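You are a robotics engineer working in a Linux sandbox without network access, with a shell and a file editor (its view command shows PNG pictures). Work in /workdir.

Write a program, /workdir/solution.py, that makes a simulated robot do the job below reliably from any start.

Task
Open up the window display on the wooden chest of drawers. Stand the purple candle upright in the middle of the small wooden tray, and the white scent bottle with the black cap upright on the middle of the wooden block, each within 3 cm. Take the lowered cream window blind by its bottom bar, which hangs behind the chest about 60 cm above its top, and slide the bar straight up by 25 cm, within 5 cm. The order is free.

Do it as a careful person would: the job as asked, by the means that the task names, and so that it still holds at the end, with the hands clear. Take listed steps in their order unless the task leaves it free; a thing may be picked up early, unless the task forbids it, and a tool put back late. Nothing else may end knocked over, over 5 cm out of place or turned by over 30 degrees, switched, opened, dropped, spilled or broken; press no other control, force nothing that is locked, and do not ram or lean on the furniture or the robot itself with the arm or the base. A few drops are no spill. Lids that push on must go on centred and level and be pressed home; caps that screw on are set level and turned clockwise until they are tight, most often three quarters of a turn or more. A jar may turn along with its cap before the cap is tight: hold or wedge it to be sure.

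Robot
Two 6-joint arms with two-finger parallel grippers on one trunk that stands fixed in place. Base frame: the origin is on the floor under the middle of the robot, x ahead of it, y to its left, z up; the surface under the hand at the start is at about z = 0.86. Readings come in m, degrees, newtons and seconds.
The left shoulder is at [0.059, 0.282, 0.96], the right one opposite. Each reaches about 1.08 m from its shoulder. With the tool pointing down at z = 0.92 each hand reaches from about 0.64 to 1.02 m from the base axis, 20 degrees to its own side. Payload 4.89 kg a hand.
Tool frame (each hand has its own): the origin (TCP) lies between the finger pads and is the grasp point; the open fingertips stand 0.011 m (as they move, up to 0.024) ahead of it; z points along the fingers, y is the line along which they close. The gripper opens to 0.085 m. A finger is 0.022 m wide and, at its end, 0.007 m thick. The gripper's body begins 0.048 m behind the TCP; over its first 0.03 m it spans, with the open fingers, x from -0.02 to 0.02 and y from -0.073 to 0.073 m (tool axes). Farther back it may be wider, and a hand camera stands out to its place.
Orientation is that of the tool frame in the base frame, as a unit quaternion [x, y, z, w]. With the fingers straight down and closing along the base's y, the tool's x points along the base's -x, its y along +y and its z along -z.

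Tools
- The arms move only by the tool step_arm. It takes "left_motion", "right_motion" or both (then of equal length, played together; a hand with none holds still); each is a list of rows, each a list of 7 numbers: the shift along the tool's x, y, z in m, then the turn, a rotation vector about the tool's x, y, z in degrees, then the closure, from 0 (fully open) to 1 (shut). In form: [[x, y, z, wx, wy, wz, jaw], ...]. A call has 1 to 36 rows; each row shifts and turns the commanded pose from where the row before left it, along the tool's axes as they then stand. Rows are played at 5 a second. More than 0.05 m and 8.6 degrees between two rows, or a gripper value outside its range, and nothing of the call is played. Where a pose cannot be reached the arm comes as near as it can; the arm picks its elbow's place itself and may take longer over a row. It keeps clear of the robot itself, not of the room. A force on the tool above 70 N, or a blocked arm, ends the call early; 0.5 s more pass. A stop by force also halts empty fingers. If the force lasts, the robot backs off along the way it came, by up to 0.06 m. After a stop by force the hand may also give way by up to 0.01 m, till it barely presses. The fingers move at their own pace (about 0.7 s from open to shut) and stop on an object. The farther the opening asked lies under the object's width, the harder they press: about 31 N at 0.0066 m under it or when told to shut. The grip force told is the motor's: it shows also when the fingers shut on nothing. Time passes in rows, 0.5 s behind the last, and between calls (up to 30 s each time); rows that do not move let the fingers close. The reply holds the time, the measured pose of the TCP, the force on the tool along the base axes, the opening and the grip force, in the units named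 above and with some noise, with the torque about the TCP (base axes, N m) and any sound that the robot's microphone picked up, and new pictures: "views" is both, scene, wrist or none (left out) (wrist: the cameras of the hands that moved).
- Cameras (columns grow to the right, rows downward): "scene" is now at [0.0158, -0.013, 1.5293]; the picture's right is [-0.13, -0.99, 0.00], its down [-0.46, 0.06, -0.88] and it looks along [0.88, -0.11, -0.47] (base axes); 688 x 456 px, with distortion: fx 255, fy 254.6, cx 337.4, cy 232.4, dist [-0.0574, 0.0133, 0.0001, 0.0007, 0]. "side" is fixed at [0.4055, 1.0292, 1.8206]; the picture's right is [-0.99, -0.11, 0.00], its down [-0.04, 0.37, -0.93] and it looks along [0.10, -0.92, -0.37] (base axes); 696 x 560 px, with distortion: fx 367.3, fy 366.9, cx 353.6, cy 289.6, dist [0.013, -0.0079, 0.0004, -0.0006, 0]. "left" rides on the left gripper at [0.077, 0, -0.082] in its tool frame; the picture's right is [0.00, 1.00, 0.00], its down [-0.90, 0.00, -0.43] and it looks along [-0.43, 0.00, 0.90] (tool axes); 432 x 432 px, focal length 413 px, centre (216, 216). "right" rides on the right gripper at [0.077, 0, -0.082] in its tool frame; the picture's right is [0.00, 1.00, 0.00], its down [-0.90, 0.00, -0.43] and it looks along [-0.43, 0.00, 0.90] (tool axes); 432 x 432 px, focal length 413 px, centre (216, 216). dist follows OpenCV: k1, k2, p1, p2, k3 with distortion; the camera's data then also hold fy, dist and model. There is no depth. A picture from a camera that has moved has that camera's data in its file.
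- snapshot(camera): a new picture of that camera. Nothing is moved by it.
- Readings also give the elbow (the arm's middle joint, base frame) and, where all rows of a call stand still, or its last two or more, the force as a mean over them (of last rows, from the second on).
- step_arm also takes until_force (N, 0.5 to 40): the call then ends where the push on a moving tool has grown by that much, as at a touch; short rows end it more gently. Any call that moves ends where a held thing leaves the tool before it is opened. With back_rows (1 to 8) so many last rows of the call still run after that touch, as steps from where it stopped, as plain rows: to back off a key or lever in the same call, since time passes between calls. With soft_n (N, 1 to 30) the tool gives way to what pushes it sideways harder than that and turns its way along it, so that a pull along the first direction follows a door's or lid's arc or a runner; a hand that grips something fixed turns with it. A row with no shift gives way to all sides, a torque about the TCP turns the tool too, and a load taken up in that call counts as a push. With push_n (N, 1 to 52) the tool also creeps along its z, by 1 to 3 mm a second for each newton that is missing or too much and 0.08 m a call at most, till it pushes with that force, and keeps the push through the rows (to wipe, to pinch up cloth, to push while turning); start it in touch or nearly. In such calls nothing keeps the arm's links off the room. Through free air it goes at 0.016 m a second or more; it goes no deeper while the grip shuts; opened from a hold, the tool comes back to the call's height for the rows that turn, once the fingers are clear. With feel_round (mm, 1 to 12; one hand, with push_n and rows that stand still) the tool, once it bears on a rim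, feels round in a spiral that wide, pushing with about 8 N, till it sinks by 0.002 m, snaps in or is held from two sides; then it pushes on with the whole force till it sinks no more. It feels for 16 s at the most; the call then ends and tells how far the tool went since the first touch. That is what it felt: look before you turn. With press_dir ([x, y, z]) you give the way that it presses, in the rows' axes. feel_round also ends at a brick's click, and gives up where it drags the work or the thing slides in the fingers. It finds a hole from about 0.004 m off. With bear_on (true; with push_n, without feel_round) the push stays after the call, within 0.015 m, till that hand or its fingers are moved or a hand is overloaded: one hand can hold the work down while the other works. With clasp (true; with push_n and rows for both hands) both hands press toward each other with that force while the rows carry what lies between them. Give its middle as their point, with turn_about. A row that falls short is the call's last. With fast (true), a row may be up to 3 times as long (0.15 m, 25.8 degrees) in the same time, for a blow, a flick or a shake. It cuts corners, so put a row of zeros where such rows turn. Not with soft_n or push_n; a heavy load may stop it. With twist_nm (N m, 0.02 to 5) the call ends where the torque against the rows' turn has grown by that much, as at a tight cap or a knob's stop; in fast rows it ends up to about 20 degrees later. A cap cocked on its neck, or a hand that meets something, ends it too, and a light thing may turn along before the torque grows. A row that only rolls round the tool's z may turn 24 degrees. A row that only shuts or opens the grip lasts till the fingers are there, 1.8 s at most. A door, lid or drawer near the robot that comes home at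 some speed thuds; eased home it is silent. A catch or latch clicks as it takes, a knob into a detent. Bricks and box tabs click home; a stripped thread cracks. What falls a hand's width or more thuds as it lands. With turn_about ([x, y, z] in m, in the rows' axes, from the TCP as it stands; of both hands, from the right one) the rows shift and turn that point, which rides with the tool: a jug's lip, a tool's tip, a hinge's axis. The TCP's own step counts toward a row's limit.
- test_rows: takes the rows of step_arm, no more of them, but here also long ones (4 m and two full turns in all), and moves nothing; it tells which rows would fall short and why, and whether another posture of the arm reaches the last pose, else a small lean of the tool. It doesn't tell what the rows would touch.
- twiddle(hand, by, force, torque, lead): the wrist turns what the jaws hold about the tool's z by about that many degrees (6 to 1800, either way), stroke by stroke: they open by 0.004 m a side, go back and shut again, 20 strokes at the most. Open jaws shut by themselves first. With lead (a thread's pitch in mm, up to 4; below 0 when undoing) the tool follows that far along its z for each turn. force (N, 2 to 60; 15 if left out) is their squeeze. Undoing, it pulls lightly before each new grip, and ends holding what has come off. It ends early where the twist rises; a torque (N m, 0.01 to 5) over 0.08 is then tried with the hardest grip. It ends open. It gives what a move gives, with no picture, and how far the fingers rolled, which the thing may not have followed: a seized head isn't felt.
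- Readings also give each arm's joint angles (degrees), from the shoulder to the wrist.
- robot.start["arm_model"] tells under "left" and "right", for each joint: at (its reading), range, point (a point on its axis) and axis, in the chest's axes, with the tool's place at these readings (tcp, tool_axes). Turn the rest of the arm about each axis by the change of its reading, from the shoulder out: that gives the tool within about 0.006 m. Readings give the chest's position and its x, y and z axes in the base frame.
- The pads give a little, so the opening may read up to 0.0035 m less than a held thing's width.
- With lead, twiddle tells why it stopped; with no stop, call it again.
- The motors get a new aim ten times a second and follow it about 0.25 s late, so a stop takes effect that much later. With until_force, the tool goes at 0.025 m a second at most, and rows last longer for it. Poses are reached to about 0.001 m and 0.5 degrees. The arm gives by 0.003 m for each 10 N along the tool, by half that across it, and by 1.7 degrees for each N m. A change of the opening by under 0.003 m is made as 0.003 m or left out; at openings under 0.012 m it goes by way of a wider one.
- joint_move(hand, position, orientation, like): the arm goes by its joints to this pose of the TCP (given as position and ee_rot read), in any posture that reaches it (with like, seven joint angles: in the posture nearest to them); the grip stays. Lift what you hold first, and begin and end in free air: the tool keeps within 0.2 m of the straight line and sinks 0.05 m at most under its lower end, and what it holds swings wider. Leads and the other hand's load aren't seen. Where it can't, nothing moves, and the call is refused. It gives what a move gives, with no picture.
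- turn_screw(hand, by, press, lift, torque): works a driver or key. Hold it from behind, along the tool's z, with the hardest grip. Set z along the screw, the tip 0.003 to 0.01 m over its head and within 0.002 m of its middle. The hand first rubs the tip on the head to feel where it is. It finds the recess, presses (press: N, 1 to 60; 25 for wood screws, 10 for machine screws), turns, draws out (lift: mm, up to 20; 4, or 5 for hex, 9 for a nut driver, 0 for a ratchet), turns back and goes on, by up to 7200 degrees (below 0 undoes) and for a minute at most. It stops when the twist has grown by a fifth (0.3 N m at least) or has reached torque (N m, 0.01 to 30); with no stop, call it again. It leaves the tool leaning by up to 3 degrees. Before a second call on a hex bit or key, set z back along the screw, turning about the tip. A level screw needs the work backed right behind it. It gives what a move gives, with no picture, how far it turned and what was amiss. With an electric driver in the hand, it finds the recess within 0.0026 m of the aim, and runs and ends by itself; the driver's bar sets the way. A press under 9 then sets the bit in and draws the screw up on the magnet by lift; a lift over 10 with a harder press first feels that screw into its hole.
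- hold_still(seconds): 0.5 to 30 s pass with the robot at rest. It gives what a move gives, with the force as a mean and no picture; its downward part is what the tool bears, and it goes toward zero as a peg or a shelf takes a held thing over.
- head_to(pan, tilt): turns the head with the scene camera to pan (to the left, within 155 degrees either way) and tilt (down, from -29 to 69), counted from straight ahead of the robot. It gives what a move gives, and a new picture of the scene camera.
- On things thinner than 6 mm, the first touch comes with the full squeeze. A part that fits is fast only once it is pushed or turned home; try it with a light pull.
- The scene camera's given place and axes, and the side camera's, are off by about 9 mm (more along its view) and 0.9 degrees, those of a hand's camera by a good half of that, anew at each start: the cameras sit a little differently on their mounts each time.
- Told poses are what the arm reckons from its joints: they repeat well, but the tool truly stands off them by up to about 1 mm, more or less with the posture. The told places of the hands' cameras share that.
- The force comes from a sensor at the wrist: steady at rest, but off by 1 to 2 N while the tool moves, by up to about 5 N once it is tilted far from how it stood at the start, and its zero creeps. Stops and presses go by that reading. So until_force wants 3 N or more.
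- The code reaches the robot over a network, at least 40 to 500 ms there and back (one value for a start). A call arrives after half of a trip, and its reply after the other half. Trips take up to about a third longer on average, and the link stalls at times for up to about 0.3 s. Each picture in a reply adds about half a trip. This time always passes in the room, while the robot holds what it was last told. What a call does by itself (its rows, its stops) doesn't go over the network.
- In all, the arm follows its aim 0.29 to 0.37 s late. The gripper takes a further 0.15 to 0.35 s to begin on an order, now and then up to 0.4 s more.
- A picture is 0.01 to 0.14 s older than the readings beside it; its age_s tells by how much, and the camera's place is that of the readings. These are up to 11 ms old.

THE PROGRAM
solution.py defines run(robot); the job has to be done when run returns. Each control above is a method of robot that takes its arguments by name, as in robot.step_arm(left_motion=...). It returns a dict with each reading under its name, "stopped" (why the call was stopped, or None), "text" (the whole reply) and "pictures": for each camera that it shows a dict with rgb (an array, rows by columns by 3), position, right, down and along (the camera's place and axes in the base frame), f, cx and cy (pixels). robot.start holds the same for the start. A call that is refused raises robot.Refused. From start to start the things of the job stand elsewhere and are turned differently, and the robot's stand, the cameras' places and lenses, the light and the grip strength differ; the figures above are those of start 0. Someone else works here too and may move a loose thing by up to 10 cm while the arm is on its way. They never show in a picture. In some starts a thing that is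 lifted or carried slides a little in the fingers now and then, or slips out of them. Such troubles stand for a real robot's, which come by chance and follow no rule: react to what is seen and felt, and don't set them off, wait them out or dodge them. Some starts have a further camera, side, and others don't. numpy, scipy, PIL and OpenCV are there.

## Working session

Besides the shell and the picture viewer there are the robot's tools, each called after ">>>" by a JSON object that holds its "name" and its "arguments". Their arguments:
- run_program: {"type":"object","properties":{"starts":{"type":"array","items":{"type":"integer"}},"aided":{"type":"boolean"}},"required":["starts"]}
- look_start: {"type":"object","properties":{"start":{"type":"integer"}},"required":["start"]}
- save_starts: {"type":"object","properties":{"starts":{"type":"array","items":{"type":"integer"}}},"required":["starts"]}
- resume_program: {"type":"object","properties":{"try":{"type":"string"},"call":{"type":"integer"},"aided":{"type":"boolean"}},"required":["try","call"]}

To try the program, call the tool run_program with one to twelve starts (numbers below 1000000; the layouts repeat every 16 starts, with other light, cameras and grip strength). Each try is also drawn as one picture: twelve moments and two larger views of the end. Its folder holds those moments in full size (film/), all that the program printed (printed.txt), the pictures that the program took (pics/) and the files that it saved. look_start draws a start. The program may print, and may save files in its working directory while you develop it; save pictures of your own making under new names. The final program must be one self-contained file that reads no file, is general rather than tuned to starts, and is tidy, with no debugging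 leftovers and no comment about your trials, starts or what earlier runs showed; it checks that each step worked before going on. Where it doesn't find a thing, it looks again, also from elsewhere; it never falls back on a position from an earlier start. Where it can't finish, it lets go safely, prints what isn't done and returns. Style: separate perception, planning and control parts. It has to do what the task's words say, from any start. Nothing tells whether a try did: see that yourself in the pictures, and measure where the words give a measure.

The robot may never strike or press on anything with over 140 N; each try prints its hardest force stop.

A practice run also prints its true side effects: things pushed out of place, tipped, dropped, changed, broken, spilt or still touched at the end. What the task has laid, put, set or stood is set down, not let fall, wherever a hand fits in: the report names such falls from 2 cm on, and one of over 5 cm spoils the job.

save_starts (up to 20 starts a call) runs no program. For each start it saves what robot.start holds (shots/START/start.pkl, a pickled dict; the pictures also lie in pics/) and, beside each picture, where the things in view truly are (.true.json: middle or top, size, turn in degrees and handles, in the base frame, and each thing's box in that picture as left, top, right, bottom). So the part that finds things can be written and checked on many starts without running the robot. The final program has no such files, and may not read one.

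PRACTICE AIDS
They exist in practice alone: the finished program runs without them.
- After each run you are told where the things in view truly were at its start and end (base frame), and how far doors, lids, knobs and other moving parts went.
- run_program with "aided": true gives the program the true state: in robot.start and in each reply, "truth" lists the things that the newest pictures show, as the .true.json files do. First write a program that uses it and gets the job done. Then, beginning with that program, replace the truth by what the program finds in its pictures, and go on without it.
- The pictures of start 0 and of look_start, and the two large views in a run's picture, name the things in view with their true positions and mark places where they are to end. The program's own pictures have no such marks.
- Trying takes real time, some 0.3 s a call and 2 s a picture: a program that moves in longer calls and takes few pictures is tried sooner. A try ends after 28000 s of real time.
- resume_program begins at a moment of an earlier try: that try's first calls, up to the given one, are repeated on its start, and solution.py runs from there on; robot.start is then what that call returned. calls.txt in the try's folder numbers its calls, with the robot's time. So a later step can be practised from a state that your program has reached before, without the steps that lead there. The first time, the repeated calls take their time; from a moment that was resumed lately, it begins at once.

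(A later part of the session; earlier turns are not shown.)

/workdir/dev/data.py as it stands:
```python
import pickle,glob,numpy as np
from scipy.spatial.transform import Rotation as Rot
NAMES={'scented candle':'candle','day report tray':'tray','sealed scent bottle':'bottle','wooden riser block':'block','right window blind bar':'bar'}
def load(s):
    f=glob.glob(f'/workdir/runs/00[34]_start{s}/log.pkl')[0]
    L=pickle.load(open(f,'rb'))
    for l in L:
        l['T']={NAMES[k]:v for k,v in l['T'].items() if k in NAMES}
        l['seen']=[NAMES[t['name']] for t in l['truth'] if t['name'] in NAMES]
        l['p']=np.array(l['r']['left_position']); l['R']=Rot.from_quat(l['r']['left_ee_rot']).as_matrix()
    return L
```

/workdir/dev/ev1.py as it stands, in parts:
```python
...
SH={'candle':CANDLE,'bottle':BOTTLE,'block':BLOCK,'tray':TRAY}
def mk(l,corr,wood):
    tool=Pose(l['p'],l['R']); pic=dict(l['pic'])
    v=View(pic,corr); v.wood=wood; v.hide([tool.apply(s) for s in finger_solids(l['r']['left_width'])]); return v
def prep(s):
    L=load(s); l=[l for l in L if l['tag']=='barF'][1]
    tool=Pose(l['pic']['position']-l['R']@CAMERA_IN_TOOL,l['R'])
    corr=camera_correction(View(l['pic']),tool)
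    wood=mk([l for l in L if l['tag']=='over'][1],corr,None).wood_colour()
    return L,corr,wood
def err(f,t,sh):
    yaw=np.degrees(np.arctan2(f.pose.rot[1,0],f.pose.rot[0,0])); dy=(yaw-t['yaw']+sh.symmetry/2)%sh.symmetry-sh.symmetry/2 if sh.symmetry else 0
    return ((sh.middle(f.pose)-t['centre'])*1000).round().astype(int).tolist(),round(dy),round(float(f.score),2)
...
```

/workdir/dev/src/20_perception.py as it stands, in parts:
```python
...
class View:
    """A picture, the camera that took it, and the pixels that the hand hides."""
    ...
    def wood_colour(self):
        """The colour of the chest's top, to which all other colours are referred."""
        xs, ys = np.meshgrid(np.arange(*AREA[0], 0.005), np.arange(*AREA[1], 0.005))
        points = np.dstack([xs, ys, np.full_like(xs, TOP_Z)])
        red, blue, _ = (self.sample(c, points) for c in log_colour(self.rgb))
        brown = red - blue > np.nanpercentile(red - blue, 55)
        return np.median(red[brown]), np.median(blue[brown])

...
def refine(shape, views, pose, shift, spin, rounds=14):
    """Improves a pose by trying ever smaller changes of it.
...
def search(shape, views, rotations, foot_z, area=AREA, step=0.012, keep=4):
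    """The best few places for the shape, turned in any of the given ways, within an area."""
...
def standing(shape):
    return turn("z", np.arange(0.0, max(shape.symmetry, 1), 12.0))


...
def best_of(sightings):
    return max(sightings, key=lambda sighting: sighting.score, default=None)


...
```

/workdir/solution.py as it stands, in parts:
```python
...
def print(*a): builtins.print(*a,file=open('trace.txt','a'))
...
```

```bash
cd /workdir; cat > dev/ev2.py <<'E'
from ev1 import *
for s in range(16):
    L,corr,wood=prep(s); out=f'{s}'
    hw=View([l for l in L if l['tag']=='scene'][0]['pic']).wood_colour()
    k=0; out2='    head'
    for l in L:
        if l['tag']=='target': n=['bottle','candle'][k]; k+=1
        if l['tag']=='close':
            sh=SH[n]; t=l['T'][n]; v=mk(l,corr,wood)
            c=l['p']
            f=best_of(search(sh,[v],standing(sh),TOP_Z,((c[0]-.12,c[0]+.12),(c[1]-.12,c[1]+.12)),keep=2))
            g=refine(sh,[v],f.pose,(.002,.002,.002),(3,3,3))
            f=refine(sh,[v],f.pose,(.002,.002,0),(0,0,3))
            out+=f' | {n} {err(f,t,sh)} 6d {err(g,t,sh)} tilt {g.pose.tilt:.0f}'
        if l['tag']=='scene':
            v=View(l['pic']); v.wood=hw
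            for m,sh in SH.items():
                F=search(sh,[v],standing(sh),TOP_Z); f=best_of(F); o=[x.score for x in F if np.linalg.norm(x.pose.pos-f.pose.pos)>0.03]
                e=err(f,l["T"][m],sh); out2+=f' | {m} {e[0][:2]} {e[2]} {max(o,default=0):.2f}'
        if l['tag']=='above' and l['cam']=='scene':
            v=View(l['pic']); v.wood=hw; sh=STAND_OF[SH[n]]; c=l['p']
            f=best_of(search(sh,[v],standing(sh),TOP_Z,((c[0]-.12,c[0]+.12),(c[1]-.12,c[1]+.12))))
            e=err(f,l["T"][sh.name],sh); out2+=f' | ab {sh.name} {e[0][:2]} {e[2]}'
    print(out); print(out2,flush=True)
E
cd dev; python3 ev2.py
```

```text
0 | bottle ([0, 0, 0], -1, 0.66) 6d ([0, 0, 0], -1, 0.66) tilt 0 | candle ([1, -1, 0], 0, 0.74) 6d ([1, -1, 0], 0, 0.75) tilt 1
    head | candle [-6, -1] 0.66 0.40 | bottle [1, 4] 0.61 0.35 | block [-7, 12] 0.69 0.00 | tray [-11, 5] 0.65 0.49 | ab block [-6, 11] 0.63 | ab tray [-11, 4] 0.67
1 | bottle ([0, 0, 0], 1, 0.71) 6d ([0, 0, 0], 1, 0.72) tilt 1 | candle ([-1, 1, 0], 0, 0.74) 6d ([-1, 1, -1], 0, 0.75) tilt 1
    head | candle [-4, 6] 0.67 0.39 | bottle [-2, 8] 0.65 0.35 | block [-2, 10] 0.72 0.00 | tray [-7, 8] 0.65 0.00 | ab block [-3, 10] 0.67 | ab tray [-6, 9] 0.69
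2 | bottle ([1, -1, 0], 0, 0.67) 6d ([2, -1, -1], 0, 0.68) tilt 1 | candle ([1, -1, 0], 0, 0.76) 6d ([3, -1, -1], 0, 0.78) tilt 1
    head | candle [16, 15] 0.68 0.38 | bottle [17, 15] 0.6 0.00 | block [7, 15] 0.63 0.48 | tray [15, 19] 0.58 0.45 | ab block [12, 16] 0.63 | ab tray [14, 19] 0.61
3 | bottle ([0, -1, 0], 2, 0.64) 6d ([0, -1, 0], 0, 0.65) tilt 1 | candle ([-1, -4, 0], 0, 0.67) 6d ([-2, -2, 1], 0, 0.72) tilt 3 | candle ([0, 0, 0], 0, 0.73) 6d ([1, 0, -1], 0, 0.74) tilt 0 | candle ([0, 0, 0], 0, 0.75) 6d ([1, 0, -1], 0, 0.75) tilt 1
    head | candle [-10, 5] 0.62 0.41 | bottle [-10, 7] 0.56 0.38 | block [-12, 9] 0.72 0.48 | tray [-17, 7] 0.52 0.47 | ab block [-12, 8] 0.66 | ab tray [-14, 5] 0.63
4 | bottle ([-1, -1, 0], 0, 0.7) 6d ([0, -1, -1], -1, 0.7) tilt 0 | candle ([2, -2, -1], 0, 0.64) 6d ([3, 0, -3], 0, 0.64) tilt 2
    head | candle [23, 0] 0.68 0.38 | bottle [24, 1] 0.65 0.37 | block [26, 1] 0.73 0.00 | tray [25, 0] 0.64 0.49 | ab block [21, 1] 0.69
5 | bottle ([-1, 1, 0], 1, 0.62) 6d ([0, 0, -4], -1, 0.64) tilt 1 | candle ([-2, -1, 0], 0, 0.6) 6d ([0, 1, -4], 0, 0.74) tilt 2
    head | candle [-7, 13] 0.7 0.39 | bottle [0, 10] 0.58 0.37 | block [0, 13] 0.73 0.00 | tray [-10, 14] 0.67 0.48 | ab block [-4, 13] 0.71 | ab tray [-9, 14] 0.69
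6 | bottle ([1, -1, 0], 2, 0.66) 6d ([1, -1, 0], 0, 0.67) tilt 1 | candle ([0, 0, 0], 0, 0.53) 6d ([2, 0, -2], 0, 0.54) tilt 0 | candle ([1, 0, 0], 0, 0.73) 6d ([1, 0, -1], 0, 0.74) tilt 0
    head | candle [13, -2] 0.67 0.39 | bottle [14, -1] 0.61 0.36 | block [14, -2] 0.72 0.00 | tray [15, -3] 0.63 0.49 | ab block [12, -3] 0.67 | ab tray [12, -3] 0.67
7 | bottle ([1, 0, 0], 0, 0.65) 6d ([1, 0, 0], 0, 0.66) tilt 1 | candle ([1, -1, 0], 0, 0.52) 6d ([2, -1, 0], 0, 0.52) tilt 1 | candle ([0, -1, 0], 0, 0.73) 6d ([2, 0, -2], 0, 0.75) tilt 1
    head | candle [-13, 5] 0.66 0.41 | bottle [-7, 8] 0.55 0.38 | block [-9, 13] 0.72 0.00 | tray [-16, 8] 0.66 0.53 | ab block [-13, 13] 0.65
8 | bottle ([0, 0, 0], 0, 0.67) 6d ([0, 0, 0], 0, 0.68) tilt 0 | candle ([1, -1, 0], 0, 0.76) 6d ([1, -1, -1], 0, 0.76) tilt 0
    head | candle [-11, 9] 0.68 0.39 | bottle [-7, 8] 0.61 0.37 | block [-8, 11] 0.73 0.00 | tray [-11, 10] 0.71 0.55 | ab block [-8, 9] 0.67 | ab tray [-11, 10] 0.7
9 | bottle ([1, -1, 0], 0, 0.72) 6d ([1, 0, -1], 0, 0.72) tilt 0 | candle ([0, 0, 0], 0, 0.76) 6d ([1, 1, -1], 0, 0.78) tilt 0
    head | candle [18, -19] 0.67 0.40 | bottle [21, -15] 0.65 0.36 | block [20, -15] 0.71 0.00 | tray [19, -16] 0.64 0.49 | ab block [20, -13] 0.65 | ab tray [18, -16] 0.66
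10 | bottle ([-1, 0, 0], 0, 0.68) 6d ([-1, 1, 0], 0, 0.68) tilt 0 | candle ([-1, 1, 0], 0, 0.74) 6d ([0, 0, -1], 0, 0.75) tilt 0
    head | candle [-4, 4] 0.67 0.40 | bottle [2, 5] 0.61 0.36 | block [1, 6] 0.69 0.00 | tray [-2, 7] 0.6 0.50 | ab block [2, 6] 0.65
11 | bottle ([0, 1, 0], -1, 0.7) 6d ([0, 1, 0], -1, 0.71) tilt 0 | candle ([0, 1, 0], 0, 0.76) 6d ([1, 1, -1], 0, 0.76) tilt 1
    head | candle [16, 0] 0.66 0.39 | bottle [21, -2] 0.63 0.37 | block [23, 1] 0.61 0.42 | tray [21, 4] 0.65 0.48 | ab block [23, -1] 0.63 | ab tray [20, 3] 0.64
12 | bottle ([0, -1, 0], 0, 0.68) 6d ([0, -1, 0], 0, 0.67) tilt 0 | candle ([0, -1, 0], 0, 0.76) 6d ([0, -1, -1], 0, 0.77) tilt 0
    head | candle [24, -5] 0.69 0.40 | bottle [21, -5] 0.61 0.34 | block [26, -9] 0.73 0.00 | tray [27, -8] 0.64 0.48 | ab block [24, -9] 0.67 | ab tray [27, -8] 0.68
13 | bottle ([0, 1, 0], -1, 0.61) 6d ([0, 1, 0], 1, 0.62) tilt 1 | candle ([0, 1, 0], 0, 0.76) 6d ([1, 1, -1], 0, 0.77) tilt 0
    head | candle [-17, 1] 0.63 0.39 | bottle [-13, 3] 0.61 0.36 | block [-18, 1] 0.69 0.00 | tray [-19, -2] 0.67 0.49 | ab block [-17, 1] 0.65 | ab tray [-19, -3] 0.66
14 | bottle ([-1, -1, 0], 0, 0.67) 6d ([0, 0, -1], 1, 0.69) tilt 1 | candle ([-1, -1, 0], 0, 0.75) 6d ([-1, 0, -1], 0, 0.76) tilt 1
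    head | candle [-1, -6] 0.68 0.39 | bottle [0, -3] 0.6 0.00 | block [-6, -3] 0.68 0.00 | tray [-5, -8] 0.65 0.53 | ab tray [-5, -7] 0.67
15 | bottle ([1, -1, 0], -1, 0.71) 6d ([3, -1, -3], 1, 0.72) tilt 0 | candle ([1, 0, 0], 0, 0.75) 6d ([1, 0, -1], 0, 0.76) tilt 0
    head | candle [-10, 1] 0.66 0.39 | bottle [-6, 6] 0.58 0.37 | block [-13, 8] 0.68 0.00 | tray [-12, 1] 0.57 0.50
```

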